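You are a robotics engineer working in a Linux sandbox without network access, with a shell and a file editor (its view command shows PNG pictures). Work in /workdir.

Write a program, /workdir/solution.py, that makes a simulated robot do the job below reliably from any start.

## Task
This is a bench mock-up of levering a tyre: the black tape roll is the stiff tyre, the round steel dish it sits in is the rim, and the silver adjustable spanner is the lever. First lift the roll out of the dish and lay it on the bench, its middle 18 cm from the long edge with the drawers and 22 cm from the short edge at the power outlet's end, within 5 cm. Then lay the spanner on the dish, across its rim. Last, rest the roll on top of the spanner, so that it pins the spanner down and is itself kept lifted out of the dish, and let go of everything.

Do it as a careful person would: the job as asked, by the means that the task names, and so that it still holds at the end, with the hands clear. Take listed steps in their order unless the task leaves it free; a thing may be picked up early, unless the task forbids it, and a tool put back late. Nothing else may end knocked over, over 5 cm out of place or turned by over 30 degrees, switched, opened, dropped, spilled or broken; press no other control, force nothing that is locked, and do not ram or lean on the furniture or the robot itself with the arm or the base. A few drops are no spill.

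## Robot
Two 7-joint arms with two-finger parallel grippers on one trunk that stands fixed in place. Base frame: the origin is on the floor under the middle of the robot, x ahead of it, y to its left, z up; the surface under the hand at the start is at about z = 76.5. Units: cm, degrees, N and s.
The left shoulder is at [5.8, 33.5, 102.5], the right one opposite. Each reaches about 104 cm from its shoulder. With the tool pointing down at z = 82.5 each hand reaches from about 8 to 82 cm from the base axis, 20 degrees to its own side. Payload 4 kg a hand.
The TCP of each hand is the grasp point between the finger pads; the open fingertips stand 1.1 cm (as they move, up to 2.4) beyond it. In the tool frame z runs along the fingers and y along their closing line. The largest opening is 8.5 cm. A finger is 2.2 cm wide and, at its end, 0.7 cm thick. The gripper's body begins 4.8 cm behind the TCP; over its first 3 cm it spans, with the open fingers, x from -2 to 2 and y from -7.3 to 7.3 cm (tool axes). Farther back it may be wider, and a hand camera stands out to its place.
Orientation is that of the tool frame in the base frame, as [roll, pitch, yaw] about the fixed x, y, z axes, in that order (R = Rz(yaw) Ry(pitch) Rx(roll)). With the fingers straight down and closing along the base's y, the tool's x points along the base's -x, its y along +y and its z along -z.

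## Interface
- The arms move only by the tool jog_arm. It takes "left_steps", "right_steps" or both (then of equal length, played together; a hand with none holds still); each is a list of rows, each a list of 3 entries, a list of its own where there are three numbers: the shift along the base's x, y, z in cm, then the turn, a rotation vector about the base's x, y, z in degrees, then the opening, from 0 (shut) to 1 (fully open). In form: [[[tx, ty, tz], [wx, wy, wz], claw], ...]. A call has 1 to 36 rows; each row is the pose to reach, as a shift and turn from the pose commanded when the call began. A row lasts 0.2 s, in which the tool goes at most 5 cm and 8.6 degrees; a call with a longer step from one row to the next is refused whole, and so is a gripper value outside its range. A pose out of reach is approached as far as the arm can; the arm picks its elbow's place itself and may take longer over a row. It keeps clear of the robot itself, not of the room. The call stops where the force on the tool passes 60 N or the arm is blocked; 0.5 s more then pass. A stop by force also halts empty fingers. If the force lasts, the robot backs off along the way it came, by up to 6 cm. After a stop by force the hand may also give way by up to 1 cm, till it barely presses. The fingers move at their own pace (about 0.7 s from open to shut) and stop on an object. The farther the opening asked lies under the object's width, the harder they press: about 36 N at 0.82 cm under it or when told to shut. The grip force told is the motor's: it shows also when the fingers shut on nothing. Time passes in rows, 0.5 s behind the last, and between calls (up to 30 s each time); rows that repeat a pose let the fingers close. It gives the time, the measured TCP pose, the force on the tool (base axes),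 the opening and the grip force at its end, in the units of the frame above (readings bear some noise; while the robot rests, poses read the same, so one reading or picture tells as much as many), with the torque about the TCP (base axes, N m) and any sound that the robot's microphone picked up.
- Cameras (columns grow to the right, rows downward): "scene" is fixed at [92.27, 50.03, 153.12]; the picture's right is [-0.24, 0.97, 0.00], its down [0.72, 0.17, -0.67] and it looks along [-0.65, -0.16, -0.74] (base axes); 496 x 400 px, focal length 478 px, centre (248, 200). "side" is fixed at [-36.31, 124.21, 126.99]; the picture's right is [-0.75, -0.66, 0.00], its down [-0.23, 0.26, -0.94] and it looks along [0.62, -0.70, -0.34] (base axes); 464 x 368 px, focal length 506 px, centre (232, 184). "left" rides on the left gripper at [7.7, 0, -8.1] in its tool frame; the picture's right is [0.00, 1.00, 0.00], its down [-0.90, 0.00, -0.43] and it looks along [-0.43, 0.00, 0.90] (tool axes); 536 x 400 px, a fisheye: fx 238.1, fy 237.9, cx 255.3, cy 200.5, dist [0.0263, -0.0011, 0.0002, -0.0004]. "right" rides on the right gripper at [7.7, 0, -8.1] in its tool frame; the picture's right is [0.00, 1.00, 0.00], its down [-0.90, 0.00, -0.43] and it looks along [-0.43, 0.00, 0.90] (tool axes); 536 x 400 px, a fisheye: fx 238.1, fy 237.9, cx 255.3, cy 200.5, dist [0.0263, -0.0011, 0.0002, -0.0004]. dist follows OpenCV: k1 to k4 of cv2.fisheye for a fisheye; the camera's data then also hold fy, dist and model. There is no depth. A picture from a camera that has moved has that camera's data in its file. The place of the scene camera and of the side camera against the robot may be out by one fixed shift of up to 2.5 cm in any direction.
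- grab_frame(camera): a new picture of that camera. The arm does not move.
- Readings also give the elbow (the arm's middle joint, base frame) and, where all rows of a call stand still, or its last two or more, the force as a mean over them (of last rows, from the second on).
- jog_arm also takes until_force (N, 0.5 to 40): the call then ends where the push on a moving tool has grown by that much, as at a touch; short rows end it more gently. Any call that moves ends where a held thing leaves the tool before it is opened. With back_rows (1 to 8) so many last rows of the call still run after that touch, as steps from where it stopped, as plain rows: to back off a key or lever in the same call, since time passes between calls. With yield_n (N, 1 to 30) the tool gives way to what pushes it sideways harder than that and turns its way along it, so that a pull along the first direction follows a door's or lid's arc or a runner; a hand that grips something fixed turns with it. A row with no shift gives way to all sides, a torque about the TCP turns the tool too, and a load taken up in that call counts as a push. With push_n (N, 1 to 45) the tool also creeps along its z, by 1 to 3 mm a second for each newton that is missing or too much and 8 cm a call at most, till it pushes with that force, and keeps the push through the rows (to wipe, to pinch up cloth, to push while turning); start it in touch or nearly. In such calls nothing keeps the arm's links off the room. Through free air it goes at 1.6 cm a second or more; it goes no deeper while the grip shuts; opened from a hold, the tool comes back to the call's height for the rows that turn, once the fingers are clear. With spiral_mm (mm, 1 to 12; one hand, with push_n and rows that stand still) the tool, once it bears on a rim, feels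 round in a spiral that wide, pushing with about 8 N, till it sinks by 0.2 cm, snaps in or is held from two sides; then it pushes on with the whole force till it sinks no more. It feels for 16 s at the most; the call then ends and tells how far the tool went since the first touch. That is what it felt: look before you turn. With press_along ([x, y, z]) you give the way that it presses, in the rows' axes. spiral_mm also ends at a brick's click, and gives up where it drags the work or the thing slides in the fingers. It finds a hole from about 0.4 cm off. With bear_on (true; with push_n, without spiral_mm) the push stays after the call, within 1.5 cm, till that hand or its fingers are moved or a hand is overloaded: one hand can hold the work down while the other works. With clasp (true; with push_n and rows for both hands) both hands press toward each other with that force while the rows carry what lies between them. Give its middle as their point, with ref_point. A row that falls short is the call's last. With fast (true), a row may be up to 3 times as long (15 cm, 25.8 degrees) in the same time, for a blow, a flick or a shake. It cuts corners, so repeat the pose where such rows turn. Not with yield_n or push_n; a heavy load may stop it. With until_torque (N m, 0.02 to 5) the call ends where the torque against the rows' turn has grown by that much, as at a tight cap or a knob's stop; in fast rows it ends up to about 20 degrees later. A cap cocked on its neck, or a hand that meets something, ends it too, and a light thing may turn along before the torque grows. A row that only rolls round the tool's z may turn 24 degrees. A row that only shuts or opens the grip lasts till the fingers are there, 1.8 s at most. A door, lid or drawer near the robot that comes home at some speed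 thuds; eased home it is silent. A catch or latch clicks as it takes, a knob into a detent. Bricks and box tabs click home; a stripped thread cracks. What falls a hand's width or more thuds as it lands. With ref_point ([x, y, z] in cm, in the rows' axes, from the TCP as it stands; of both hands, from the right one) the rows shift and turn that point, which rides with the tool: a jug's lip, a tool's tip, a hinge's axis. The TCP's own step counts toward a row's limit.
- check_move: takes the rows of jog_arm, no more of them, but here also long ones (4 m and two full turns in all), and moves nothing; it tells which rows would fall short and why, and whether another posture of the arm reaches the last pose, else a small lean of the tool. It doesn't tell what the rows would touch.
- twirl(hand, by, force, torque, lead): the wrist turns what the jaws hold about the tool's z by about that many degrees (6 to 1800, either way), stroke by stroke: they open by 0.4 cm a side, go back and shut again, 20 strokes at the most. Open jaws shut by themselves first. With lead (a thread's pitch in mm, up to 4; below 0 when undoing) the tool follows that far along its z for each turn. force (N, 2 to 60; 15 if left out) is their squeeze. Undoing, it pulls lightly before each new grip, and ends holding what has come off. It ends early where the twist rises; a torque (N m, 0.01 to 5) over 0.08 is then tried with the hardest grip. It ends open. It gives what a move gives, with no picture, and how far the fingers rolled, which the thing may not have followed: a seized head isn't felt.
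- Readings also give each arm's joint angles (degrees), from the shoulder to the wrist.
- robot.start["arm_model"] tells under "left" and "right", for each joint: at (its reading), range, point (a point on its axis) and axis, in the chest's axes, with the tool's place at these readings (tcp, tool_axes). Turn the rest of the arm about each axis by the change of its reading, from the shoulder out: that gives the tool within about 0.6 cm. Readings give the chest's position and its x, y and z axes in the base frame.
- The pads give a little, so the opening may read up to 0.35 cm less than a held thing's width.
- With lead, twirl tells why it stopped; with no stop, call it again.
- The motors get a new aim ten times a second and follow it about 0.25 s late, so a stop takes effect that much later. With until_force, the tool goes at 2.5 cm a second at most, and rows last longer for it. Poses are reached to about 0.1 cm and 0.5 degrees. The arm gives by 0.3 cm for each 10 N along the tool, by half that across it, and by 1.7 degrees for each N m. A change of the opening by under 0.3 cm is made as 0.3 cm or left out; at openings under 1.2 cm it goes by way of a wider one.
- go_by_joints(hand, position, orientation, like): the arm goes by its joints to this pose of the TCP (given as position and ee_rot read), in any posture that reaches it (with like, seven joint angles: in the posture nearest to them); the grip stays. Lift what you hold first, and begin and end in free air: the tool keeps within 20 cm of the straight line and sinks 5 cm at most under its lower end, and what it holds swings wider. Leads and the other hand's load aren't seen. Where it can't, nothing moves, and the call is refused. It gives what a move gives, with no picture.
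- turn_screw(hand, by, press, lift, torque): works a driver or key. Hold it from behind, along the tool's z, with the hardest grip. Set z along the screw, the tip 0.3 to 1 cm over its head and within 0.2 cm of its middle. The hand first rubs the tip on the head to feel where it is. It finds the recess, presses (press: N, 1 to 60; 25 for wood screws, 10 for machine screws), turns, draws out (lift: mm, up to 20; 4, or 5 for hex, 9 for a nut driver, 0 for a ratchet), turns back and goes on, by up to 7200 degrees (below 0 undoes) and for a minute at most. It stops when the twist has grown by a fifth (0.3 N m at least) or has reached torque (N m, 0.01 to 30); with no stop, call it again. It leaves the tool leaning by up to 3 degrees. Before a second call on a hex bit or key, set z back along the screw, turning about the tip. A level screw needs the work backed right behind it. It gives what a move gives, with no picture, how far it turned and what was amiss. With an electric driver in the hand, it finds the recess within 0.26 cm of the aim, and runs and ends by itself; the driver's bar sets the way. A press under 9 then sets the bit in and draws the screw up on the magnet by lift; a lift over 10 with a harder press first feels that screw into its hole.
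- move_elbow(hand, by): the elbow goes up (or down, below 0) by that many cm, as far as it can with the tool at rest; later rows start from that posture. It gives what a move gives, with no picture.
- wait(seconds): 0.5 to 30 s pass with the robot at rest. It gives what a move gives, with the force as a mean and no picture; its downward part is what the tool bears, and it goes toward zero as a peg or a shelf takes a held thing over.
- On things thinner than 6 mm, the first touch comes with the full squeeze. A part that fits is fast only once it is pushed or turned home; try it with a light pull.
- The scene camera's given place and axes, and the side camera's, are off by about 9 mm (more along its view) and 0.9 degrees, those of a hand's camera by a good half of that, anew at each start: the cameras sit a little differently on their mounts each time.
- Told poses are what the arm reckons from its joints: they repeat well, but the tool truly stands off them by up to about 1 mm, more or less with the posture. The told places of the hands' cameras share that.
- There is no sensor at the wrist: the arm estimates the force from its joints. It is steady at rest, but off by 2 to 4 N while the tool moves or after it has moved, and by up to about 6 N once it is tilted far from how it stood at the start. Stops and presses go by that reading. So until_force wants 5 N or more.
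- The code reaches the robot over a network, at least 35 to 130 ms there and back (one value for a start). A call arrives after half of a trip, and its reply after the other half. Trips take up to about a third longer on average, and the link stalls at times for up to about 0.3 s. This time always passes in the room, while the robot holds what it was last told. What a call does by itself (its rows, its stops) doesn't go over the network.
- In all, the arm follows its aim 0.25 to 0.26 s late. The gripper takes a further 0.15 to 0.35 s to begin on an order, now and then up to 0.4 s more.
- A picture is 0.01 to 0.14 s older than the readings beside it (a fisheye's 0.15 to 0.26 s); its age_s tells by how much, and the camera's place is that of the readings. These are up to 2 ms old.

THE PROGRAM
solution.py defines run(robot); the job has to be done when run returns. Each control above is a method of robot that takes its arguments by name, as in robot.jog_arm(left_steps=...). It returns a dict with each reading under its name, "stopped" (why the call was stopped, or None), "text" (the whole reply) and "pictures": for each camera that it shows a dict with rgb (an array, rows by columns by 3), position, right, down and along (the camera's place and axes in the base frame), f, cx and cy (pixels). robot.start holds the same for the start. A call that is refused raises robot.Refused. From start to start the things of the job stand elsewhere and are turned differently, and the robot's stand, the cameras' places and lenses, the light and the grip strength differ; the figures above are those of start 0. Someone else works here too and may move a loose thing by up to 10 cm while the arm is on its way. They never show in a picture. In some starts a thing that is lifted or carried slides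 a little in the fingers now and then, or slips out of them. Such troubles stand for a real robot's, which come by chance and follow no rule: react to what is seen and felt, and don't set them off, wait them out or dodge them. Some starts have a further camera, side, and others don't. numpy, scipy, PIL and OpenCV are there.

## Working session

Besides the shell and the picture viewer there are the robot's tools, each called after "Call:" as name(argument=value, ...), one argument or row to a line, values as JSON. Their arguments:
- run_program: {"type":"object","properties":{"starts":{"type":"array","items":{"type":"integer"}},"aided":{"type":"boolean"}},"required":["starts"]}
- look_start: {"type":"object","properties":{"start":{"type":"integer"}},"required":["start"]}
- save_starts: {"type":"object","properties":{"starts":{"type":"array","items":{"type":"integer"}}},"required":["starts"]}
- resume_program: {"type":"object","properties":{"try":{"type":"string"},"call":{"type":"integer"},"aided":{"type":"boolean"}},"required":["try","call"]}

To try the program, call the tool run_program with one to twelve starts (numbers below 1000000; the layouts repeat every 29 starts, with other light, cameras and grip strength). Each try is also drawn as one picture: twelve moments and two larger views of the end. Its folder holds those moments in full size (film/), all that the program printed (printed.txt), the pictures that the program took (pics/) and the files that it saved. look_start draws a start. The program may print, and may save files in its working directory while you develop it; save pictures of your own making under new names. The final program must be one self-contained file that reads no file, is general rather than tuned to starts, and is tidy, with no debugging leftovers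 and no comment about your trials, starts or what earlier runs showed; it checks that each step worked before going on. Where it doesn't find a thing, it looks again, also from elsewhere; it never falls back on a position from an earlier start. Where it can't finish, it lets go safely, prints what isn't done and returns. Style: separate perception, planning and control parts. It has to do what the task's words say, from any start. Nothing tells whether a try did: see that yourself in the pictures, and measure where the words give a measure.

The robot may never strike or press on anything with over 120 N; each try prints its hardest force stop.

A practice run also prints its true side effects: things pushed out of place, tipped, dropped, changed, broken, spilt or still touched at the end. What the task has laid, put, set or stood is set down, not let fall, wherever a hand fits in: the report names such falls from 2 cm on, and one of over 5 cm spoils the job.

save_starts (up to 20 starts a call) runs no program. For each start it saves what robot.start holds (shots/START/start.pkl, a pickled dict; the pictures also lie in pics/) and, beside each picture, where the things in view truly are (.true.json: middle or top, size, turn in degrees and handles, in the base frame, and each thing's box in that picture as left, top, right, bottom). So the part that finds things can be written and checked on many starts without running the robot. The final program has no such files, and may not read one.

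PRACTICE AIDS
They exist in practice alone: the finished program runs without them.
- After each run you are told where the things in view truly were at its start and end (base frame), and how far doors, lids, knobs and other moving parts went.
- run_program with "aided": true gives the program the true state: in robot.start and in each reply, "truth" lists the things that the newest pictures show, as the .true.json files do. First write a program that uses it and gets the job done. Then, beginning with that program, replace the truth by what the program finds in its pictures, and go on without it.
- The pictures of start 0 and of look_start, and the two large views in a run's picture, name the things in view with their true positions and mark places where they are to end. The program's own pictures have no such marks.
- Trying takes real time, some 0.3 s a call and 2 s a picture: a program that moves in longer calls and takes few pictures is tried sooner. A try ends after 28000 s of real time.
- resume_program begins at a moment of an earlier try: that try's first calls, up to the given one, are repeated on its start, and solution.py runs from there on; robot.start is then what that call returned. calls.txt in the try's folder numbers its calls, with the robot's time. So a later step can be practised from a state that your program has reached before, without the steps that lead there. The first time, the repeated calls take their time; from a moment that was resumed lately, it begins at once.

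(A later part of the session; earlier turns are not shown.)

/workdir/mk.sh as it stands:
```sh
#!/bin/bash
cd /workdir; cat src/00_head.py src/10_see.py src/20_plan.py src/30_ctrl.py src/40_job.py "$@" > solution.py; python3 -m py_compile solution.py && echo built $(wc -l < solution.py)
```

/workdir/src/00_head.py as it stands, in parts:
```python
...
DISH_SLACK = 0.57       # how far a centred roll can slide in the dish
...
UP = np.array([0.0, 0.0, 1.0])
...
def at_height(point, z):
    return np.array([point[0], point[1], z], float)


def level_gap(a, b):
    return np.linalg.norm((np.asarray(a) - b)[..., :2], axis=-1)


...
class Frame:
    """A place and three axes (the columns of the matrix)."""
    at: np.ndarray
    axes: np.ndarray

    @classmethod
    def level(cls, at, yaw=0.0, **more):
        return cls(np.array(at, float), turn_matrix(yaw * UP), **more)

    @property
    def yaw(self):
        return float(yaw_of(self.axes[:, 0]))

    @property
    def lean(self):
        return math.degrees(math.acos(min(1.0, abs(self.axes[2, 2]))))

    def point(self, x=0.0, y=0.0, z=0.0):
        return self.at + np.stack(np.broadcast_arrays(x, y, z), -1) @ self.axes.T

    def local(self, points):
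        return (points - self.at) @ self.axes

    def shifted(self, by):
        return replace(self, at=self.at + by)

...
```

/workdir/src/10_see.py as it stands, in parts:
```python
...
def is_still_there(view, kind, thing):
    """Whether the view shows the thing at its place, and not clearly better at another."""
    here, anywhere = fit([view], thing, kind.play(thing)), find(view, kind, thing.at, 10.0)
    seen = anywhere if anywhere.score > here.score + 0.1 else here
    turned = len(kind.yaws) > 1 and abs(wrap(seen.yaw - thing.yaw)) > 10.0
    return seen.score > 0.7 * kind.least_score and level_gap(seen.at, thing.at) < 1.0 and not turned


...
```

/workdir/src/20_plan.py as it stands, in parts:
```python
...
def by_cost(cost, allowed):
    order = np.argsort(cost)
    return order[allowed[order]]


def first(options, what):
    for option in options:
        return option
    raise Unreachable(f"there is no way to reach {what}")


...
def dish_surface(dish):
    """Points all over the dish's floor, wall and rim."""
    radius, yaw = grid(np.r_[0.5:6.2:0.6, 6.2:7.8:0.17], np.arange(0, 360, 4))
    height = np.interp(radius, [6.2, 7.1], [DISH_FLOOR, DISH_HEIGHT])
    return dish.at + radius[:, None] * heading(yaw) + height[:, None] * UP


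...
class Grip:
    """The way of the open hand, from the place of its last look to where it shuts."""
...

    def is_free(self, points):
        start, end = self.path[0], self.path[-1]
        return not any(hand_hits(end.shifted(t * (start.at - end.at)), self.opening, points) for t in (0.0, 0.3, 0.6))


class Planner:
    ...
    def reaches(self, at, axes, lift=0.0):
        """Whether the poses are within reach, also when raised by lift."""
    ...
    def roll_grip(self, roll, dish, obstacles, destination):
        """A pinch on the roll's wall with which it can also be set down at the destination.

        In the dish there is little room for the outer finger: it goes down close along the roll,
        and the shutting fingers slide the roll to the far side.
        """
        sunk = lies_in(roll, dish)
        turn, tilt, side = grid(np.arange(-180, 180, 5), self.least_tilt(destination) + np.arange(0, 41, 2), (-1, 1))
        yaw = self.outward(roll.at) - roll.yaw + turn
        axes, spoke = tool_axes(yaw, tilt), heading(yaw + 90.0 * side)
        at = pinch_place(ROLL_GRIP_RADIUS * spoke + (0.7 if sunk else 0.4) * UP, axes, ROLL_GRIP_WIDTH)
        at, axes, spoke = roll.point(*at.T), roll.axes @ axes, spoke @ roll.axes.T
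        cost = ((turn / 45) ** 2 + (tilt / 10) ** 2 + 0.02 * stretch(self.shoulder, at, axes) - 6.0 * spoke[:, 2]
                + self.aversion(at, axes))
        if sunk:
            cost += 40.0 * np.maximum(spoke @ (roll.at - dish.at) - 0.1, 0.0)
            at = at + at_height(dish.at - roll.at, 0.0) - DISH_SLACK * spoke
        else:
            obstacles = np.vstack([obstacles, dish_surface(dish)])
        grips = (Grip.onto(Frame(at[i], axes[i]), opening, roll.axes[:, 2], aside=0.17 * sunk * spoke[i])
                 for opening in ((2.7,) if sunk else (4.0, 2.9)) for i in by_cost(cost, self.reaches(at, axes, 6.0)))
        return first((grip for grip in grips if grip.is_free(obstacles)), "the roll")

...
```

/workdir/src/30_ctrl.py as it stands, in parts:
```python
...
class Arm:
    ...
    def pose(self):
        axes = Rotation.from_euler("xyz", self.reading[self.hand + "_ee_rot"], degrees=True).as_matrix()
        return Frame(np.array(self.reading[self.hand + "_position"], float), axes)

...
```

```bash
cd /workdir && cat > dev/tr.sh <<'EOF'
#!/bin/bash
# compact trace: tr.sh run [pattern]
for d in /workdir/runs/$1*; do echo "== $d"; sed -e 's/stopped in row \([0-9]*\) (left hand): the force on the tool changed by as much as was asked; the commanded pose now lies on the row.s line, as far along as the tool got/touch row \1/' -e 's/  */ /g' $d/trace.txt | grep -E "${2:-.}" | cut -c1-230; done
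EOF
chmod +x dev/tr.sh; dev/tr.sh 021_start3; dev/tr.sh 021_start24 'grip|shut|STOP|drag|held|lower|False'; dev/tr.sh 021_start17 'grip|shut|STOP|drag|held|lower|False'
```

```text
== /workdir/runs/021_start3
t18 locate roll <[71.73 2.71 77.9 ] y0.0 l0.0 s0.79> TRUE [72.1, 2.8, 79.1] y-135.0 t0 pic 1
survey [ 0.11 -0.08 0.15 -0.08 -0.37 -0.03] <[71.83 2.75 77.9 ] y0.0 l0.0 s0.66> corner <[ 26.12 -13.21 76.5 ] y-135.4 l0.0 s0.63> rest [ 54.42 -10.6 76.5 ]
t55 locate roll <[71.77 2.71 77.9 ] y0.0 l0.0 s0.76> TRUE [72.1, 2.8, 79.1] y-135.0 t0 pic 8
t57 locate dish <[71.75 2.7 76.5 ] y0.0 l0.0 s0.79> TRUE [72.1, 2.8, 78.6] y-135.0 t0 pic 9
t60 locate roll <[71.78 2.71 77.9 ] y0.0 l0.0 s0.78> TRUE [72.1, 2.8, 79.1] y-135.0 t0 pic 10
grip <[72.38 6.7 81. ] [-10. 2. -0.]> o2.7 True local [0.6 3.99 3.1 ] skew -9.62
still roll True <[71.79 2.76 77.9 ] y0.0 l0.0 s0.79> <[71.79 2.76 77.9 ] y0.0 l0.0 s0.79> TRUE [72.1, 2.8, 79.1] y-135.0 t0 pic 11
STOP touch row 4 <[72.48 6.87 82.4 ] [-10. 2. 0.]> 2.62
LET GO
t85 locate roll <[71.85 2.65 77.9 ] y0.0 l0.0 s0.80> TRUE [72.2, 2.8, 79.1] y-136.0 t0 pic 12
t87 locate dish <[71.75 2.71 76.5 ] y0.0 l0.0 s0.78> TRUE [72.1, 2.8, 78.6] y-135.0 t0 pic 13
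t88 locate roll <[71.87 2.69 77.9 ] y0.0 l0.0 s0.80> TRUE [72.2, 2.8, 79.1] y-136.0 t0 pic 14
grip <[69.13 -0.38 81. ] [-40. 2. -0.]> o2.7 True local [-2.73 -3.07 3.1 ] skew -39.60
still roll True <[71.96 2.76 77.9 ] y0.0 l0.0 s0.81> <[71.96 2.76 77.9 ] y0.0 l0.0 s0.81> TRUE [72.2, 2.8, 79.1] y-136.0 t0 pic 15
shut 1.93 21.60 [-0.02 -0.05 0.05]
still roll True <[72.04 3.16 77.9 ] y0.0 l0.0 s0.72> <[72.04 3.16 77.9 ] y0.0 l0.0 s0.72> TRUE [72.3, 3.2, 79.1] y-134.0 t0 pic 16
held <[72.05 3.17 81.88] y0.1 l0.0 s0.70> w 1.93 TRUE [72.3, 3.2, 83.1] y-134.0 t0 pic 17
held <[ 54.4 -10.63 77.8 ] y-2.0 l0.2 s0.79> w 1.93 TRUE [54.7, -10.6, 79.0] y-136.0 t0 pic 18
STOP touch row 12 <[ 51.51 -13.99 79.68] [-42. 2. 0.]> 1.93
lower <[ 51.44 -13.98 79.62] [-42. 2. -0.]> [ 0.07 -0.01 0.06] 1.60 2.50 2.80 w 1.93
t130 locate roll <[ 54.41 -10.63 76.5 ] y0.0 l0.0 s0.70> TRUE [54.8, -10.6, 77.7] y-136.0 t0 pic 19
t133 locate dish <[71.72 2.7 76.5 ] y0.0 l0.0 s0.67> TRUE [72.1, 2.8, 78.6] y-135.0 t0 pic 20
t138 locate spanner <[92.96 27.58 76.5 ] y-129.0 l0.0 s0.83> TRUE [93.2, 27.7, 77.3] y-128.0 t0 pic 22
t141 locate spanner <[92.95 27.57 76.5 ] y-128.9 l0.0 s0.84> TRUE [93.2, 27.7, 77.3] y-128.0 t0 pic 23
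grip <[92.13 26.93 79.08] [36. 42. 0.]> o4.6 False local [ 1.01 -0.24 2.58] skew -15.00
still spanner False <[93.07 27.4 76.5 ] y-129.1 l0.0 s0.22> <[102.43 27.13 76.5 ] y-27.6 l0.0 s0.31> TRUE [87.1, 32.6, 77.3] y-148.0 t0 pic 24
t168 locate spanner <[86.89 32.27 76.5 ] y-148.7 l0.0 s0.82> TRUE [87.1, 32.6, 77.3] y-148.0 t0 pic 26
grip <[86.39 31.97 79.19] [31. 22. -0.]> o3.9 True local [ 0.59 -0. 2.69] skew 0.00
still spanner True <[86.84 32.3 76.5 ] y-148.5 l0.0 s0.83> <[86.84 32.3 76.5 ] y-148.5 l0.0 s0.83> TRUE [87.1, 32.6, 77.3] y-148.0 t0 pic 27
shut 2.06 21.40 [-0.02 0.01 -0. ]
still spanner True <[86.81 32.25 76.5 ] y-148.4 l0.0 s0.83> <[86.8 32.25 76.5 ] y-148.4 l0.0 s0.83> TRUE [87.1, 32.6, 77.3] y-148.0 t0 pic 28
held <[86.82 32.28 81.93] y-148.5 l0.0 s0.78> w 2.06 TRUE [87.1, 32.6, 82.7] y-148.0 t0 pic 29
held <[72.08 2.41 81.97] y156.5 l2.3 s0.73> w 2.06 TRUE [72.7, 2.6, 82.6] y157.0 t0 pic 30
still dish True <[71.75 2.72 76.5 ] y0.0 l0.0 s0.58> <[71.75 2.72 76.5 ] y0.0 l0.0 s0.58> TRUE [72.1, 2.8, 78.6] y-135.0 t0 pic 30
STOP touch row 11 <[71.97 2.69 83.42] [-25. 19. -0.]> 2.06
lower <[71.91 2.7 83.41] [-24. 20. -0.]> [ 0.06 -0.01 0.01] 1.50 0.70 0.50 w 2.06
t211 locate roll <[ 54.43 -10.63 76.5 ] y0.0 l0.0 s0.69> TRUE [54.8, -10.6, 77.7] y-136.0 t0 pic 31
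t215 locate dish <[71.75 2.74 76.5 ] y0.0 l0.0 s0.59> TRUE [72.1, 2.8, 78.6] y-135.0 t0 pic 32
t218 locate spanner <[72.47 2.33 80.7 ] y154.8 l0.0 s0.78> TRUE [72.9, 2.6, 81.4] y156.0 t0 pic 33
t222 locate roll <[ 54.42 -10.61 76.5 ] y0.0 l0.0 s0.70> TRUE [54.8, -10.6, 77.7] y-136.0 t0 pic 34
grip <[57.4 -7.07 79.38] [-42. 7. -0.]> o4.0 True local [2.98 3.54 2.88] skew -42.03
still roll True <[ 54.37 -10.6 76.5 ] y0.0 l0.0 s0.77> <[ 54.37 -10.6 76.5 ] y0.0 l0.0 s0.77> TRUE [54.8, -10.6, 77.7] y-136.0 t0 pic 35
shut 1.93 21.30 [ 0.01 -0.01 0.01]
still roll True <[ 54.24 -10.66 76.5 ] y0.0 l0.0 s0.70> <[ 54.25 -10.67 76.5 ] y0.0 l0.0 s0.70> TRUE [54.7, -10.6, 77.7] y-136.0 t0 pic 36
held <[ 54.32 -10.65 83.5 ] y-0.0 l0.4 s0.71> w 1.93 TRUE [54.7, -10.6, 84.7] y-136.0 t0 pic 37
held <[71.98 2.54 83.12] y28.9 l3.2 s0.72> w 1.93 TRUE [72.4, 2.6, 84.3] y-107.0 t3 pic 38
still spanner True <[72.45 2.38 80.7 ] y155.9 l0.0 s0.66> <[75.22 -5.01 80.7 ] y43.8 l0.0 s0.31 M> TRUE [72.9, 2.6, 81.4] y156.0 t0 pic 38
STOP touch row 12 <[73.19 7.04 84.72] [-14. 4. 0.]> 1.93
lower <[73.15 7.06 84.69] [-14. 4. 1.]> [ 0.04 -0.02 0.03] 1.60 1.00 0.40 w 1.93
t260 locate roll <[72.04 2.44 81.77] y0.1 l2.2 s0.79> TRUE [72.4, 2.5, 83.0] y-108.0 t3 pic 39
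t263 locate dish <[71.76 2.83 76.5 ] y0.0 l0.0 s0.46> TRUE [72.1, 2.8, 78.6] y-135.0 t0 pic 40
t264 locate spanner <[72.49 2.29 80.7 ] y154.6 l0.0 s0.78> TRUE [72.9, 2.6, 81.4] y156.0 t0 pic 41
end t 267.20 3
== /workdir/runs/021_start24
grip <[63.21 -0.85 80.96] [-27. -0. -0.]> o2.7 True local [-1.83 -3.6 3.06] skew -26.99
shut 1.80 23.80 [ 0.04 -0.05 -0.01]
held <[65.14 3.24 81.82] y0.0 l0.3 s0.72> w 1.80 TRUE [65.2, 3.3, 83.1] y-134.0 t0 pic 14
held <[ 47.71 -10.87 77.48] y-20.4 l1.0 s0.75> w 1.65 TRUE [47.7, -10.8, 78.8] y-152.0 t1 pic 15
STOP touch row 14 <[ 44.28 -13.88 79.85] [-46. 0. 0.]> 1.65
lower <[ 44.16 -13.85 79.93] [-47. 0. 0.]> [ 0.12 -0.03 -0.08] -2.40 0.80 2.20 w 1.65
grip <[86.44 35.16 79.17] [55. 34. 0.]> o5.3 False local [-0.58 0.34 2.67] skew -27.00
still spanner False <[87.07 35.71 76.5 ] y83.6 l0.0 s0.18> <[91.84 36.68 76.5 ] y70.5 l0.0 s0.76> TRUE [91.9, 36.7, 77.3] y71.0 t0 pic 21
grip <[91.23 35.92 79.06] [47. 44. -0.]> o5.1 False local [-0.8 0.4 2.56] skew -24.00
shut 2.15 24.00 [0.13 0.03 0.25]
drag <[90.96 36.65 79.31] [16. 44. -0.]> <[91.03 36.6 79.32] [16. 44. -0.]> 2.12
grip <[91.34 36.52 79.19] [20. 30. -0.]> o3.9 True local [-0.57 -0. 2.69] skew 0.00
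shut 2.09 23.70 [0.02 0.03 0. ]
held <[91.86 36.72 81.92] y20.2 l0.2 s0.75> w 2.09 TRUE [91.9, 36.7, 82.7] y20.0 t0 pic 28
held <[64.63 2.98 81.95] y-25.9 l0.6 s0.68> w 2.09 TRUE [64.6, 3.0, 82.7] y-27.0 t1 pic 29
STOP touch row 12 <[64.15 3.41 83.32] [-27. 30. -0.]> 2.09
lower <[64.19 3.36 83.35] [-27. 30. -0.]> [-0.04 0.05 -0.03] -1.40 -1.10 -2.20 w 2.09
grip <[ 44.24 -14.02 79.26] [-47. 0. -0.]> o4.0 True local [-3.35 -3.18 2.76] skew -46.53
shut 1.65 24.20 [-0.05 -0. 0.03]
held <[ 47.49 -10.79 83.41] y-0.0 l0.5 s0.79> w 1.65 TRUE [47.5, -10.8, 84.7] y-152.0 t0 pic 36
held <[65. 2.85 83.1 ] y19.9 l3.1 s0.72> w 1.65 TRUE [65.0, 2.9, 84.4] y-132.0 t3 pic 37
STOP touch row 12 <[62.86 -1.23 84.6 ] [-27. 3. 0.]> 1.65
lower <[62.85 -1.19 84.69] [-27. 4. 0.]> [ 0.01 -0.04 -0.09] -1.60 0.30 3.10 w 1.65
== /workdir/runs/021_start17
grip <[73.07 -3.75 81.15] [-36. 13. -0.]> o2.7 True local [-2.61 -3.12 3.25] skew -36.10
shut 1.89 35.60 [-0.03 -0.05 0.06]
held <[76.06 0.02 81.9 ] y-0.1 l1.4 s0.73> w 1.89 TRUE [76.0, -0.1, 83.1] y-135.0 t1 pic 13
held <[ 58.29 -14.1 77.75] y-6.0 l0.5 s0.80> w 1.89 TRUE [58.3, -14.2, 79.0] y-141.0 t1 pic 14
STOP touch row 13 <[ 55.1 -17.46 79.77] [-42. 13. -1.]> 1.89
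lower <[ 55. -17.41 79.86] [-42. 13. -1.]> [ 0.1 -0.05 -0.09] 0.90 -0.70 2.00 w 1.89
grip <[85.99 31.7 79.19] [21. 20. -0.]> o3.9 True local [-0.34 0. 2.69] skew 0.00
shut 2.12 35.50 [0.04 0. 0.11]
held <[86.11 31.9 81.76] y20.4 l0.6 s0.69> w 2.08 TRUE [86.1, 31.8, 82.6] y20.0 t1 pic 22
held <[75.15 -0.18 81.95] y-26.2 l5.3 s0.77> w 2.08 TRUE [75.2, -0.4, 82.6] y-26.0 t5 pic 23
STOP touch row 12 <[74.97 -0.31 83.57] [-26. 25. 0.]> 2.08
lower <[74.94 -0.27 83.54] [-26. 25. -0.]> [ 0.03 -0.04 0.03] 0.10 -0.90 -0.70 w 2.08
grip <[ 61.27 -10.44 79.48] [-42. 17. -0.]> o4.0 True local [2.83 3.67 2.98] skew -42.22
shut 1.91 35.90 [-0.01 -0.01 -0.04]
held <[ 58.58 -14. 83.23] y0.0 l0.8 s0.72> w 1.91 TRUE [58.6, -14.1, 84.5] y-140.0 t0 pic 30
held <[75.87 -0.58 83.12] y15.7 l3.1 s0.67> w 1.91 TRUE [75.9, -0.6, 84.4] y-124.0 t3 pic 31
STOP touch row 12 <[77.34 3.73 84.81] [-26. 20. 0.]> 1.91
lower <[77.28 3.71 84.82] [-26. 20. 0.]> [ 0.06 0.02 -0.01] 0.00 -0.90 1.20 w 1.91
```

```bash
cd /workdir && cat > dev/ed.py <<'EOF'
def sub(f, a, b):
    s = open(f).read(); assert s.count(a) == 1, (f, a, s.count(a)); open(f, 'w').write(s.replace(a, b))
def between(f, a, b, new):
    s = open(f).read(); i = s.index(a); j = s.index(b, i); open(f, 'w').write(s[:i] + new + s[j:])
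H, P, L, C, J = ['/workdir/src/%s.py' % n for n in ('00_head', '10_see', '20_plan', '30_ctrl', '40_job')]
T = '/workdir/dev/tracer.py'
EOF
cd dev && python3 - <<'EOF'
from ed import *
between(L, '    @classmethod\n    def onto', '    def is_free(', '''    @classmethod
    def onto(cls, pose, opening, way, sound=True):
        """Coming straight in against the given way."""
        return cls([pose.shifted(4.0 * way), pose], opening, sound)

    @classmethod
    def into_dish(cls, pose, spoke):
        """First into the roll's hole, to slide the roll away from the outer finger's side, then astride its wall."""
        stops = [(4.0, 0.0), (2.6, -4.8), (0.8, -4.8), (0.8, -5.75), (2.6, -5.3), (2.6, 0.0), (0.0, 0.0)]
        return cls([pose.shifted(height * UP + out * spoke) for height, out in stops], 3.0)

''')
between(L, '''        """A pinch on the roll's wall with which''', '        sunk = lies_in', '''        """A pinch on the roll's wall with which it can also be set down at the destination."""
''')
between(L, '        if sunk:\n            cost += 40', '        return first((grip for grip in grips if grip.is_free(obstacles)), "the roll")', '''        order = by_cost(cost, self.reaches(at, axes, 6.0))
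        if sunk:
            at = at + at_height(dish.at - roll.at, 0.0) - (DISH_SLACK + 0.15) * spoke
            grips = (Grip.into_dish(Frame(at[i], axes[i]), spoke[i]) for i in order)
        else:
            obstacles = np.vstack([obstacles, dish_surface(dish)])
            grips = (Grip.onto(Frame(at[i], axes[i]), opening, roll.axes[:, 2]) for opening in (4.0, 2.9) for i in order)
''')
sub(P, 'level_gap(seen.at, thing.at) < 1.0 and not turned', 'level_gap(seen.at, thing.at) < 1.2 and not turned')
EOF
cd .. && ./mk.sh dev/tracer.py
```

```text
built 1226
```

Call:
run_program(
  starts=[1,2,4,5,6,8,9,10,11,13,14,16],
  aided=true,
)

```text
start 1: the program ran to its end; ended at 222 s after 117 calls; force stops 0; side effects: none; picture: runs/022_start1/film.png
truly, at the start (base frame, cm): gaffer tape roll middle [72.1, 2.8, 79.1], turned -135.0 degrees; workbench front top [84.8, 26.9, 76.5], turned -135.0 degrees; adjustable spanner middle [80.7, 24.6, 77.3], turned -34.0 degrees; steel parts dish middle [72.1, 2.8, 78.6], turned -135.0 degrees; right bench drawer middle [57.2, -3.9, 65.5], slid to 0.0 (shut 0.0, open 32.0); battery charger middle [78.5, -34.6, 81.8], turned -135.0 degrees; flat washer middle [87.0, -16.9, 76.6], turned -135.0 degrees; medium lag bolt middle [88.2, 0.5, 77.3], turned -135.0 degrees; flat washer middle [90.6, -14.5, 76.6], turned -135.0 degrees
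truly, at the end (base frame, cm): gaffer tape roll middle [72.1, 2.8, 83.0], turned -118.0 degrees; workbench front top [84.8, 26.9, 76.5], turned -135.0 degrees; adjustable spanner middle [71.8, 3.0, 81.4], turned -24.0 degrees; steel parts dish middle [72.2, 2.9, 78.6], turned -135.0 degrees; medium lag bolt middle [88.2, 0.5, 77.3], turned -135.0 degrees; short lag bolt middle [92.4, -1.6, 77.3], turned -135.0 degrees; flat washer middle [87.0, -16.9, 76.6], turned -135.0 degrees; right bench drawer middle [57.2, -3.9, 65.5], slid to 0.0 (shut 0.0, open 32.0); flat washer middle [93.0, -10.9, 76.6], turned -135.0 degrees; flat washer middle [90.6, -14.5, 76.6], turned -135.0 degrees; battery charger plug middle [76.6, -53.9, 82.9], turned -135.0 degrees; impact socket middle [106.8, 3.6, 78.4], turned -135.0 degrees; middle bench drawer middle [86.7, 25.7, 65.5], slid to 0.0 (shut 0.0, open 32.0)
truly, parts that move: right bench drawer slides from 0 (shut) to 320 (open) mm: 0 at the start, 0 to 0 on the way, 0 at the end; middle bench drawer slides from 0 (shut) to 320 (open) mm: 0 at the start, 0 to 0 on the way, 0 at the end; grey thermometer trigger slides from 0 (shut) to 7 (open) mm: -0 at the start, -0 to -0 on the way, -0 at the end
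Done.

start 2: the program ran to its end; ended at 209 s after 116 calls; force stops 0; side effects: none; picture: runs/022_start2/film.png
truly, at the start (base frame, cm): gaffer tape roll middle [68.6, -0.7, 79.1], turned -135.0 degrees; workbench front top [81.3, 23.4, 76.5], turned -135.0 degrees; adjustable spanner middle [79.0, 27.4, 77.3], turned -51.0 degrees; steel parts dish middle [68.6, -0.7, 78.6], turned -135.0 degrees; right bench drawer middle [53.7, -7.4, 65.5], slid to 0.0 (shut 0.0, open 32.0)
truly, at the end (base frame, cm): gaffer tape roll middle [68.8, -1.0, 83.0], turned -145.0 degrees; workbench front top [81.3, 23.4, 76.5], turned -135.0 degrees; adjustable spanner middle [68.2, -0.7, 81.4], turned -28.0 degrees; steel parts dish middle [68.6, -0.8, 78.6], turned -134.0 degrees; medium lag bolt middle [84.7, -3.0, 77.3], turned -135.0 degrees; short lag bolt middle [88.9, -5.2, 77.3], turned -135.0 degrees; flat washer middle [83.5, -20.4, 76.6], turned -135.0 degrees; flat washer middle [89.5, -14.5, 76.6], turned -135.0 degrees; flat washer middle [87.0, -18.0, 76.6], turned -135.0 degrees; battery charger plug middle [73.1, -57.5, 82.9], turned -135.0 degrees; impact socket middle [103.2, 0.0, 78.4], turned -135.0 degrees; battery charger cord middle [72.7, -52.1, 77.3]
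truly, parts that move: right bench drawer slides from 0 (shut) to 320 (open) mm: 0 at the start, 0 to 0 on the way, 0 at the end; middle bench drawer slides from 0 (shut) to 320 (open) mm: 0 at the start, 0 to 0 on the way, 0 at the end; grey thermometer trigger slides from 0 (shut) to 7 (open) mm: -0 at the start, -0 to -0 on the way, -0 at the end; left bench drawer slides from 0 (shut) to 320 (open) mm: 0 at the start, 0 to 0 on the way, 0 at the end
Done.

start 4: the program ran to its end; ended at 344 s after 176 calls; force stops 0; side effects: none; picture: runs/022_start4/film.png
truly, at the start (base frame, cm): gaffer tape roll middle [72.1, 2.8, 79.1], turned -135.0 degrees; workbench front top [84.8, 26.9, 76.5], turned -135.0 degrees; adjustable spanner middle [92.8, 38.3, 77.3], turned -179.0 degrees; steel parts dish middle [72.1, 2.8, 78.6], turned -135.0 degrees; right bench drawer middle [57.2, -3.9, 65.5], slid to 0.0 (shut 0.0, open 32.0)
truly, at the end (base frame, cm): gaffer tape roll middle [72.2, 2.9, 83.0], turned -168.0 degrees; workbench front top [84.8, 26.9, 76.5], turned -135.0 degrees; adjustable spanner middle [72.7, 2.7, 81.4], turned 156.0 degrees; steel parts dish middle [72.1, 2.7, 78.6], turned -135.0 degrees; medium lag bolt middle [88.2, 0.5, 77.3], turned -135.0 degrees; short lag bolt middle [92.4, -1.6, 77.3], turned -135.0 degrees; flat washer middle [87.0, -16.9, 76.6], turned -135.0 degrees; flat washer middle [93.0, -10.9, 76.6], turned -135.0 degrees; flat washer middle [90.6, -14.5, 76.6], turned -135.0 degrees; right bench drawer middle [57.2, -3.9, 65.5], slid to 0.0 (shut 0.0, open 32.0); battery charger plug middle [76.6, -53.9, 82.9], turned -135.0 degrees; impact socket middle [106.8, 3.6, 78.4], turned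 -135.0 degrees; middle bench drawer middle [86.7, 25.7, 65.5], slid to 0.0 (shut 0.0, open 32.0)
truly, parts that move: right bench drawer slides from 0 (shut) to 320 (open) mm: 0 at the start, 0 to 0 on the way, 0 at the end; middle bench drawer slides from 0 (shut) to 320 (open) mm: 0 at the start, 0 to 0 on the way, 0 at the end; grey thermometer trigger slides from 0 (shut) to 7 (open) mm: -0 at the start, -0 to -0 on the way, -0 at the end; grey thermometer unit key slides from 0 (shut) to 2 (open) mm: -0 at the start, -0 to -0 on the way, -0 at the end; left bench drawer slides from 0 (shut) to 320 (open) mm: 0 at the start, 0 to 0 on the way, 0 at the end
Setback: there is no way to reach the place to set it down.
Setback: there is no way to reach the place to set it down.
Done.

start 5: the program ran to its end; ended at 219 s after 117 calls; force stops 0; side effects: none; picture: runs/022_start5/film.png
truly, at the start (base frame, cm): gaffer tape roll middle [68.6, -0.7, 79.1], turned -135.0 degrees; workbench front top [81.3, 23.4, 76.5], turned -135.0 degrees; adjustable spanner middle [85.8, 26.4, 77.3], turned 141.0 degrees; steel parts dish middle [68.6, -0.7, 78.6], turned -135.0 degrees; right bench drawer middle [53.7, -7.4, 65.5], slid to 0.0 (shut 0.0, open 32.0); battery charger middle [75.0, -38.2, 81.8], turned -135.0 degrees; flat washer middle [83.5, -20.4, 76.6], turned -135.0 degrees; medium lag bolt middle [84.7, -3.0, 77.3], turned -135.0 degrees; flat washer middle [87.0, -18.0, 76.6], turned -135.0 degrees
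truly, at the end (base frame, cm): gaffer tape roll middle [69.0, -1.1, 83.0], turned -126.0 degrees; workbench front top [81.3, 23.4, 76.5], turned -135.0 degrees; adjustable spanner middle [69.3, -1.1, 81.4], turned 152.0 degrees; steel parts dish middle [68.5, -0.9, 78.6], turned -135.0 degrees; medium lag bolt middle [84.7, -3.0, 77.3], turned -135.0 degrees; short lag bolt middle [88.9, -5.2, 77.3], turned -135.0 degrees; flat washer middle [83.5, -20.4, 76.6], turned -135.0 degrees; flat washer middle [89.5, -14.5, 76.6], turned -135.0 degrees; flat washer middle [87.0, -18.0, 76.6], turned -135.0 degrees; right bench drawer middle [53.7, -7.4, 65.5], slid to 0.0 (shut 0.0, open 32.0); battery charger plug middle [73.1, -57.5, 82.9], turned -135.0 degrees; impact socket middle [103.2, 0.0, 78.4], turned -135.0 degrees; middle bench drawer middle [83.2, 22.2, 65.5], slid to 0.0 (shut 0.0, open 32.0); battery charger middle [75.0, -38.2, 81.8], turned -135.0 degrees; battery charger cord middle [72.7, -52.1, 77.3]
truly, parts that move: right bench drawer slides from 0 (shut) to 320 (open) mm: 0 at the start, 0 to 0 on the way, 0 at the end; middle bench drawer slides from 0 (shut) to 320 (open) mm: 0 at the start, 0 to 0 on the way, 0 at the end; grey thermometer trigger slides from 0 (shut) to 7 (open) mm: -0 at the start, -0 to -0 on the way, -0 at the end
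Done.

start 6: the program ran to its end; ended at 218 s after 117 calls; force stops 0; side effects: none; picture: runs/022_start6/film.png
truly, at the start (base frame, cm): gaffer tape roll middle [65.1, 2.8, 79.1], turned -135.0 degrees; workbench front top [77.8, 26.9, 76.5], turned -135.0 degrees; adjustable spanner middle [78.2, 27.3, 77.3], turned 45.0 degrees; steel parts dish middle [65.1, 2.8, 78.6], turned -135.0 degrees; right bench drawer middle [50.1, -3.9, 65.5], slid to 0.0 (shut 0.0, open 32.0); medium lag bolt middle [81.1, 0.5, 77.3], turned -135.0 degrees
truly, at the end (base frame, cm): gaffer tape roll middle [64.9, 2.7, 83.0], turned -136.0 degrees; workbench front top [77.8, 26.9, 76.5], turned -135.0 degrees; adjustable spanner middle [64.5, 2.9, 81.4], turned -27.0 degrees; steel parts dish middle [65.1, 2.8, 78.6], turned -135.0 degrees; medium lag bolt middle [81.1, 0.5, 77.3], turned -135.0 degrees; short lag bolt middle [85.3, -1.6, 77.3], turned -135.0 degrees; right bench drawer middle [50.1, -3.9, 65.5], slid to 0.0 (shut 0.0, open 32.0); flat washer middle [80.0, -16.9, 76.6], turned -135.0 degrees; battery charger plug middle [69.5, -54.0, 82.9], turned -135.0 degrees; flat washer middle [85.9, -11.0, 76.6], turned -135.0 degrees; flat washer middle [83.5, -14.5, 76.6], turned -135.0 degrees; battery charger cord middle [69.1, -48.6, 77.3]; middle bench drawer middle [79.7, 25.7, 65.5], slid to 0.0 (shut 0.0, open 32.0); impact socket middle [99.7, 3.5, 78.4], turned -135.0 degrees
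truly, parts that move: right bench drawer slides from 0 (shut) to 320 (open) mm: 0 at the start, 0 to 0 on the way, 0 at the end; middle bench drawer slides from 0 (shut) to 320 (open) mm: 0 at the start, 0 to 0 on the way, 0 at the end; grey thermometer trigger slides from 0 (shut) to 7 (open) mm: -0 at the start, -0 to -0 on the way, -0 at the end
Done.

start 8: the program ran to its end; ended at 242 s after 128 calls; force stops 0; side effects: none; picture: runs/022_start8/film.png
truly, at the start (base frame, cm): gaffer tape roll middle [68.6, -0.7, 79.1], turned -135.0 degrees; workbench front top [81.3, 23.4, 76.5], turned -135.0 degrees; adjustable spanner middle [66.9, 16.4, 77.3], turned -129.0 degrees; steel parts dish middle [68.6, -0.7, 78.6], turned -135.0 degrees; battery charger middle [75.0, -38.2, 81.8], turned -135.0 degrees; right bench drawer middle [53.7, -7.4, 65.5], slid to 0.0 (shut 0.0, open 32.0); flat washer middle [83.5, -20.4, 76.6], turned -135.0 degrees; flat washer middle [87.0, -18.0, 76.6], turned -135.0 degrees; medium lag bolt middle [84.7, -3.0, 77.3], turned -135.0 degrees; battery charger cord middle [72.7, -52.1, 77.3]
truly, at the end (base frame, cm): gaffer tape roll middle [68.6, -0.7, 83.0], turned -114.0 degrees; workbench front top [81.3, 23.4, 76.5], turned -135.0 degrees; adjustable spanner middle [69.0, -0.7, 81.4], turned 152.0 degrees; steel parts dish middle [68.7, -0.5, 78.6], turned -135.0 degrees; medium lag bolt middle [84.7, -3.0, 77.3], turned -135.0 degrees; short lag bolt middle [88.9, -5.2, 77.3], turned -135.0 degrees; flat washer middle [83.5, -20.4, 76.6], turned -135.0 degrees; flat washer middle [89.5, -14.5, 76.6], turned -135.0 degrees; flat washer middle [87.0, -18.0, 76.6], turned -135.0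 degrees; battery charger plug middle [73.1, -57.5, 82.9], turned -135.0 degrees; impact socket middle [103.2, 0.0, 78.4], turned -135.0 degrees
truly, parts that move: right bench drawer slides from 0 (shut) to 320 (open) mm: 0 at the start, 0 to 0 on the way, 0 at the end; middle bench drawer slides from 0 (shut) to 320 (open) mm: 0 at the start, 0 to 0 on the way, 0 at the end; grey thermometer trigger slides from 0 (shut) to 7 (open) mm: -0 at the start, -0 to -0 on the way, -0 at the end
Done.

start 9: the program ran to its end; ended at 224 s after 116 calls; force stops 0; side effects: none; picture: runs/022_start9/film.png
truly, at the start (base frame, cm): gaffer tape roll middle [44.0, 43.0, 79.1], turned -90.0 degrees; workbench front top [36.0, 69.0, 76.5], turned -90.0 degrees; adjustable spanner middle [26.3, 52.4, 77.3], turned 81.0 degrees; steel parts dish middle [44.0, 43.0, 78.6], turned -90.0 degrees; medium lag bolt middle [57.0, 52.7, 77.3], turned -90.0 degrees; short lag bolt middle [61.5, 54.2, 77.3], turned -90.0 degrees; flat washer middle [68.5, 48.0, 76.6], turned -90.0 degrees; impact socket middle [68.0, 68.0, 78.4], turned -90.0 degrees; grey thermometer trigger middle [54.9, 78.7, 78.6], slid to -0.0 (shut 0.0, open 0.7); flat washer middle [69.3, 43.8, 76.6], turned -90.0 degrees; infrared thermometer middle [56.1, 77.2, 78.6], turned 180.0 degrees; impact socket middle [66.5, 74.0, 78.5], turned -90.0 degrees; flat washer middle [68.5, 39.6, 76.6], turned -90.0 degrees; wood chip middle [74.0, 66.5, 76.6], turned 53.0 degrees; middle bench drawer middle [38.2, 69.5, 65.5], slid to 0.0 (shut 0.0, open 32.0); battery pack middle [83.9, 44.2, 78.9], turned 70.0 degrees
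truly, at the end (base frame, cm): gaffer tape roll middle [44.2, 42.9, 83.0], turned -90.0 degrees; workbench front top [36.0, 69.0, 76.5], turned -90.0 degrees; adjustable spanner middle [43.7, 42.7, 81.4], turned 14.0 degrees; steel parts dish middle [44.0, 42.8, 78.6], turned -90.0 degrees; medium lag bolt middle [57.0, 52.7, 77.3], turned -90.0 degrees; short lag bolt middle [61.5, 54.2, 77.3], turned -90.0 degrees; flat washer middle [68.5, 39.6, 76.6], turned -90.0 degrees; flat washer middle [68.5, 48.0, 76.6], turned -90.0 degrees; flat washer middle [69.3, 43.8, 76.6], turned -90.0 degrees; impact socket middle [68.0, 68.0, 78.4], turned -90.0 degrees
truly, parts that move: grey thermometer trigger slides from 0 (shut) to 7 (open) mm: -0 at the start, -0 to -0 on the way, -0 at the end; middle bench drawer slides from 0 (shut) to 320 (open) mm: 0 at the start, 0 to 0 on the way, 0 at the end; right bench drawer slides from 0 (shut) to 320 (open) mm: 0 at the start, 0 to 0 on the way, 0 at the end
Done.

start 10: the program ran to its end; ended at 241 s after 128 calls; force stops 0; side effects: none; picture: runs/022_start10/film.png
truly, at the start (base frame, cm): gaffer tape roll middle [68.6, -0.7, 79.1], turned -135.0 degrees; workbench front top [81.3, 23.4, 76.5], turned -135.0 degrees; adjustable spanner middle [72.8, 27.0, 77.3], turned -128.0 degrees; steel parts dish middle [68.6, -0.7, 78.6], turned -135.0 degrees; right bench drawer middle [53.7, -7.4, 65.5], slid to 0.0 (shut 0.0, open 32.0); medium lag bolt middle [84.7, -3.0, 77.3], turned -135.0 degrees; flat washer middle [83.5, -20.4, 76.6], turned -135.0 degrees; battery charger middle [75.0, -38.2, 81.8], turned -135.0 degrees; flat washer middle [87.0, -18.0, 76.6], turned -135.0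 degrees; short lag bolt middle [88.9, -5.2, 77.3], turned -135.0 degrees; flat washer middle [89.5, -14.5, 76.6], turned -135.0 degrees
truly, at the end (base frame, cm): gaffer tape roll middle [68.4, -0.9, 83.0], turned -141.0 degrees; workbench front top [81.3, 23.4, 76.5], turned -135.0 degrees; adjustable spanner middle [69.0, -1.0, 81.4], turned 152.0 degrees; steel parts dish middle [68.6, -1.0, 78.6], turned -134.0 degrees; medium lag bolt middle [84.7, -3.0, 77.3], turned -135.0 degrees; short lag bolt middle [88.9, -5.2, 77.3], turned -135.0 degrees; flat washer middle [83.5, -20.4, 76.6], turned -135.0 degrees; flat washer middle [89.5, -14.5, 76.6], turned -135.0 degrees; flat washer middle [87.0, -18.0, 76.6], turned -135.0 degrees; right bench drawer middle [53.7, -7.4, 65.5], slid to 0.0 (shut 0.0, open 32.0); battery charger plug middle [73.1, -57.5, 82.9], turned -135.0 degrees; impact socket middle [103.2, 0.0, 78.4], turned -135.0 degrees; middle bench drawer middle [83.2, 22.2, 65.5], slid to 0.0 (shut 0.0, open 32.0); battery charger cord middle [72.7, -52.1, 77.3]; battery charger middle [75.0, -38.2, 81.8], turned -135.0 degrees
truly, parts that move: right bench drawer slides from 0 (shut) to 320 (open) mm: 0 at the start, 0 to 0 on the way, 0 at the end; middle bench drawer slides from 0 (shut) to 320 (open) mm: 0 at the start, 0 to 0 on the way, 0 at the end; grey thermometer trigger slides from 0 (shut) to 7 (open) mm: -0 at the start, -0 to -0 on the way, -0 at the end
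Done.

start 11: the program ran to its end; ended at 213 s after 117 calls; force stops 0; side effects: none; picture: runs/022_start11/film.png
truly, at the start (base frame, cm): gaffer tape roll middle [68.6, -0.7, 79.1], turned -135.0 degrees; workbench front top [81.3, 23.4, 76.5], turned -135.0 degrees; adjustable spanner middle [78.8, 23.4, 77.3], turned -35.0 degrees; steel parts dish middle [68.6, -0.7, 78.6], turned -135.0 degrees; right bench drawer middle [53.7, -7.4, 65.5], slid to 0.0 (shut 0.0, open 32.0)
truly, at the end (base frame, cm): gaffer tape roll middle [68.6, -0.9, 83.0], turned -141.0 degrees; workbench front top [81.3, 23.4, 76.5], turned -135.0 degrees; adjustable spanner middle [68.2, -0.7, 81.4], turned -28.0 degrees; steel parts dish middle [68.5, -0.9, 78.6], turned -134.0 degrees; medium lag bolt middle [84.7, -3.0, 77.3], turned -135.0 degrees; short lag bolt middle [88.9, -5.2, 77.3], turned -135.0 degrees; flat washer middle [83.5, -20.4, 76.6], turned -135.0 degrees; flat washer middle [89.5, -14.5, 76.6], turned -135.0 degrees; flat washer middle [87.0, -18.0, 76.6], turned -135.0 degrees; battery charger plug middle [73.1, -57.5, 82.9], turned -135.0 degrees; impact socket middle [103.2, 0.0, 78.4], turned -135.0 degrees; battery charger cord middle [72.7, -52.1, 77.3]
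truly, parts that move: right bench drawer slides from 0 (shut) to 320 (open) mm: 0 at the start, 0 to 0 on the way, 0 at the end; middle bench drawer slides from 0 (shut) to 320 (open) mm: 0 at the start, 0 to 0 on the way, 0 at the end; grey thermometer trigger slides from 0 (shut) to 7 (open) mm: -0 at the start, -0 to -0 on the way, -0 at the end
Done.

start 13: the program ran to its end; ended at 243 s after 130 calls; force stops 0; side effects: none; picture: runs/022_start13/film.png
truly, at the start (base frame, cm): gaffer tape roll middle [65.1, -4.2, 79.1], turned -135.0 degrees; workbench front top [77.8, 19.8, 76.5], turned -135.0 degrees; adjustable spanner middle [75.6, 28.8, 77.3], turned -159.0 degrees; steel parts dish middle [65.1, -4.2, 78.6], turned -135.0 degrees; battery charger middle [71.4, -41.7, 81.8], turned -135.0 degrees; right bench drawer middle [50.1, -10.9, 65.5], slid to 0.0 (shut 0.0, open 32.0); flat washer middle [80.0, -24.0, 76.6], turned -135.0 degrees; medium lag bolt middle [81.1, -6.5, 77.3], turned -135.0 degrees; flat washer middle [83.5, -21.6, 76.6], turned -135.0 degrees; short lag bolt middle [85.3, -8.7, 77.3], turned -135.0 degrees; flat washer middle [85.9, -18.0, 76.6], turned -135.0 degrees
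truly, at the end (base frame, cm): gaffer tape roll middle [65.0, -4.1, 83.0], turned -50.0 degrees; workbench front top [77.8, 19.8, 76.5], turned -135.0 degrees; adjustable spanner middle [64.8, -4.6, 81.4], turned 52.0 degrees; steel parts dish middle [65.1, -4.2, 78.6], turned -135.0 degrees; medium lag bolt middle [81.1, -6.5, 77.3], turned -135.0 degrees; short lag bolt middle [85.3, -8.7, 77.3], turned -135.0 degrees; flat washer middle [80.0, -24.0, 76.6], turned -135.0 degrees; flat washer middle [85.9, -18.0, 76.6], turned -135.0 degrees; flat washer middle [83.5, -21.6, 76.6], turned -135.0 degrees; battery charger plug middle [69.5, -61.0, 82.9], turned -135.0 degrees; battery charger cord middle [69.1, -55.6, 77.3]; battery charger middle [71.4, -41.7, 81.8], turned -135.0 degrees; impact socket middle [99.7, -3.5, 78.4], turned -135.0 degrees
truly, parts that move: right bench drawer slides from 0 (shut) to 320 (open) mm: 0 at the start, 0 to 0 on the way, 0 at the end; middle bench drawer slides from 0 (shut) to 320 (open) mm: 0 at the start, 0 to 0 on the way, 0 at the end; grey thermometer trigger slides from 0 (shut) to 7 (open) mm: -0 at the start, -0 to -0 on the way, -0 at the end; left bench drawer slides from 0 (shut) to 320 (open) mm: 0 at the start, 0 to 0 on the way, 0 at the end
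Done.

start 14: the program ran to its end; ended at 250 s after 133 calls; force stops 0; side effects: none; picture: runs/022_start14/film.png
truly, at the start (base frame, cm): gaffer tape roll middle [72.1, -4.2, 79.1], turned -135.0 degrees; workbench front top [84.8, 19.8, 76.5], turned -135.0 degrees; adjustable spanner middle [83.6, 12.4, 77.3], turned 60.0 degrees; steel parts dish middle [72.1, -4.2, 78.6], turned -135.0 degrees; right bench drawer middle [57.2, -10.9, 65.5], slid to 0.0 (shut 0.0, open 32.0); battery charger middle [78.5, -41.7, 81.8], turned -135.0 degrees; flat washer middle [87.0, -24.0, 76.6], turned -135.0 degrees
truly, at the end (base frame, cm): gaffer tape roll middle [72.1, -4.5, 83.0], turned -164.0 degrees; workbench front top [84.8, 19.8, 76.5], turned -135.0 degrees; adjustable spanner middle [71.7, -4.3, 81.4], turned -29.0 degrees; steel parts dish middle [72.1, -4.4, 78.6], turned -135.0 degrees; medium lag bolt middle [88.2, -6.5, 77.3], turned -135.0 degrees; short lag bolt middle [92.4, -8.7, 77.3], turned -135.0 degrees; flat washer middle [87.0, -24.0, 76.6], turned -135.0 degrees; flat washer middle [93.0, -18.0, 76.6], turned -135.0 degrees; flat washer middle [90.6, -21.5, 76.6], turned -135.0 degrees; impact socket middle [106.8, -3.5, 78.4], turned -135.0 degrees; battery charger plug middle [76.6, -61.0, 82.9], turned -135.0 degrees
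truly, parts that move: right bench drawer slides from 0 (shut) to 320 (open) mm: 0 at the start, 0 to 0 on the way, 0 at the end; middle bench drawer slides from 0 (shut) to 320 (open) mm: 0 at the start, 0 to 0 on the way, 0 at the end; grey thermometer trigger slides from 0 (shut) to 7 (open) mm: -0 at the start, -0 to -0 on the way, -0 at the end; grey thermometer unit key slides from 0 (shut) to 2 (open) mm: -0 at the start, -0 to -0 on the way, -0 at the end
Done.

start 16: the program ran to its end; ended at 262 s after 135 calls; force stops 0; side effects: none; picture: runs/022_start16/film.png
truly, at the start (base frame, cm): gaffer tape roll middle [72.1, -4.2, 79.1], turned -135.0 degrees; workbench front top [84.8, 19.8, 76.5], turned -135.0 degrees; adjustable spanner middle [93.3, 27.9, 77.3], turned 129.0 degrees; steel parts dish middle [72.1, -4.2, 78.6], turned -135.0 degrees; right bench drawer middle [57.2, -10.9, 65.5], slid to 0.0 (shut 0.0, open 32.0)
truly, at the end (base frame, cm): gaffer tape roll middle [72.3, -4.2, 83.0], turned -124.0 degrees; workbench front top [84.8, 19.8, 76.5], turned -135.0 degrees; adjustable spanner middle [72.8, -4.3, 81.4], turned 150.0 degrees; steel parts dish middle [72.2, -4.2, 78.6], turned -135.0 degrees; medium lag bolt middle [88.2, -6.5, 77.3], turned -135.0 degrees; short lag bolt middle [92.4, -8.7, 77.3], turned -135.0 degrees; flat washer middle [87.0, -24.0, 76.6], turned -135.0 degrees; flat washer middle [93.0, -18.0, 76.6], turned -135.0 degrees; flat washer middle [90.6, -21.5, 76.6], turned -135.0 degrees; right bench drawer middle [57.2, -10.9, 65.5], slid to 0.0 (shut 0.0, open 32.0); impact socket middle [106.8, -3.5, 78.4], turned -135.0 degrees; middle bench drawer middle [86.7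, 18.6, 65.5], slid to 0.0 (shut 0.0, open 32.0); battery charger plug middle [76.6, -61.0, 82.9], turned -135.0 degrees; grey thermometer trigger middle [105.0, 13.3, 78.6], slid to -0.0 (shut 0.0, open 0.7)
truly, parts that move: right bench drawer slides from 0 (shut) to 320 (open) mm: 0 at the start, 0 to 0 on the way, 0 at the end; middle bench drawer slides from 0 (shut) to 320 (open) mm: 0 at the start, 0 to 0 on the way, 0 at the end; grey thermometer trigger slides from 0 (shut) to 7 (open) mm: -0 at the start, -0 to -0 on the way, -0 at the end; left bench drawer slides from 0 (shut) to 320 (open) mm: 0 at the start, 0 to 0 on the way, 0 at the end
Done.
```

```bash
cd /workdir && ./mk.sh && cp solution.py backup_v1.py; dev/tr.sh 022_start4 'grip|shut|drag|held|lower|False <|LET'| sed -n 6,30p; dev/tr.sh 022_start13 'grip|shut|drag|held|lower|False <|LET' | sed -n 6,30p;  dev/tr.sh 022 'False <|drag'
```

```text
built 1174
lower <[57.68 -6.87 79.67] [-42. 3. -1.]> [-0. -0.02 -0.04] -0.90 -0.80 0.30 w 1.87
grip <[92.11 38.19 79.19] [ 2. 30. -0.]> o3.9 True local [ 0.77 -0. 2.69] skew 0.00
shut 2.07 21.80 [0.01 0.02 0.11]
held <[92.98 38.09 81.74] y-178.1 l0.1 s0.65> w 2.07 TRUE [92.9, 38.2, 82.5] y-179.0 t0 pic 22
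held <[72.66 2.54 81.94] y155.9 l0.3 s0.63> w 2.07 TRUE [72.6, 2.7, 82.7] y156.0 t0 pic 23
lower <[71.96 2.95 83.5 ] [-24. 31. -0.]> [ 0.05 -0. -0.09] 0.40 -0.30 -1.70 w 2.07
grip <[ 51.55 -13.72 79.39] [-42. 8. -0.]> o4.0 True local [-3.23 -3.31 2.89] skew -42.09
shut 1.87 21.80 [ 0.05 -0.06 0.04]
held <[ 54.96 -10.57 83.44] y0.1 l2.4 s0.84> w 1.76 TRUE [54.8, -10.5, 84.7] y-174.0 t3 pic 30
held <[72.37 2.67 83.06] y-26.8 l2.5 s0.77> w 1.68 TRUE [72.3, 2.7, 84.3] y157.0 t3 pic 31
LET GO
grip <[ 51.8 -14.07 79.39] [-42. 8. -0.]> o4.0 True local [-3.23 -3.31 2.89] skew -42.18
shut 1.79 22.40 [ 0.02 -0.01 -0.01]
held <[ 55.16 -10.95 83.38] y-0.0 l0.3 s0.85> w 1.76 TRUE [55.0, -10.9, 84.6] y-180.0 t0 pic 38
held <[72.55 2.64 82.82] y9.6 l3.9 s0.72> w 1.64 TRUE [72.3, 2.7, 84.1] y-167.0 t4 pic 39
LET GO
grip <[ 51.91 -14.22 79.39] [-42. 8. -0.]> o4.0 True local [-3.23 -3.3 2.89] skew -42.20
shut 1.79 21.70 [-0.02 0.04 -0. ]
held <[ 55.26 -11.03 83.42] y-0.0 l0.4 s0.84> w 1.76 TRUE [55.1, -11.0, 84.6] y-180.0 t0 pic 46
held <[72.34 2.82 83.07] y11.3 l3.1 s0.75> w 1.76 TRUE [72.3, 2.8, 84.3] y-168.0 t3 pic 47
lower <[69.79 -0.99 84.79] [-31. 5. -0.]> [-0.02 -0.02 -0.03] 1.40 -0.30 1.20 w 1.76
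lower <[ 44.03 -20.51 79.62] [-50. 2. -0.]> [ 0.06 -0.02 0.02] 0.90 1.10 0.20 w 1.68
grip <[75.5 28.65 79.02] [21. 4. -0.]> o3.9 True local [0.19 0. 2.52] skew 0.00
shut 2.11 19.50 [ 0.04 -0.03 0.03]
held <[75.66 28.58 81.93] y-158.3 l1.1 s0.73> w 2.11 TRUE [75.6, 28.7, 82.7] y-159.0 t0 pic 23
held <[65.65 -4.27 81.9 ] y147.6 l6.5 s0.73> w 2.11 TRUE [65.6, -4.2, 82.5] y148.0 t8 pic 24
lower <[64.74 -4.5 83.26] [-128. -1. 0.]> [-0.06 -0.06 0.04] -1.40 2.00 1.30 w 2.11
grip <[ 51.21 -14.62 79.32] [-51. 3. -0.]> o4.0 True local [3.53 2.98 2.82] skew -50.71
shut 1.81 20.20 [-0.01 -0.05 0.07]
held <[ 47.81 -17.64 83.37] y0.1 l0.1 s0.81> w 1.81 TRUE [47.8, -17.7, 84.6] y-152.0 t0 pic 31
held <[65.18 -4.19 83.05] y102.6 l2.9 s0.74> w 1.81 TRUE [65.1, -4.2, 84.3] y-49.0 t3 pic 32
lower <[61.24 -1.39 84.72] [51. 6. -0.]> [-0.03 0.01 0.03] 1.10 1.90 0.20 w 1.81
== /workdir/runs/022_start1
== /workdir/runs/022_start10
still spanner False <[73.32 26.88 76.5 ] y-126.6 l0.0 s0.26> <[70.34 19.98 76.89] y-127.0 l1.1 s0.66> TRUE [70.1, 20.1, 77.3] y-127.0 t0 pic 20
== /workdir/runs/022_start11
== /workdir/runs/022_start13
== /workdir/runs/022_start14
drag <[82.63 12.35 79.24] [16. 40. -0.]> <[82.66 12.35 79.27] [16. 40. -0.]> 2.12
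== /workdir/runs/022_start16
drag <[92.43 28.04 79.23] [-20. 42. -0.]> <[92.42 28.01 79.25] [-19. 42. 0.]> 2.07
== /workdir/runs/022_start2
== /workdir/runs/022_start4
== /workdir/runs/022_start5
== /workdir/runs/022_start6
== /workdir/runs/022_start8
still spanner False <[66.96 16.35 76.5 ] y-129.1 l0.0 s0.25> <[62.98 11.7 76.76] y-130.7 l1.4 s0.76> TRUE [63.0, 11.7, 77.3] y-130.0 t0 pic 20
== /workdir/runs/022_start9
```

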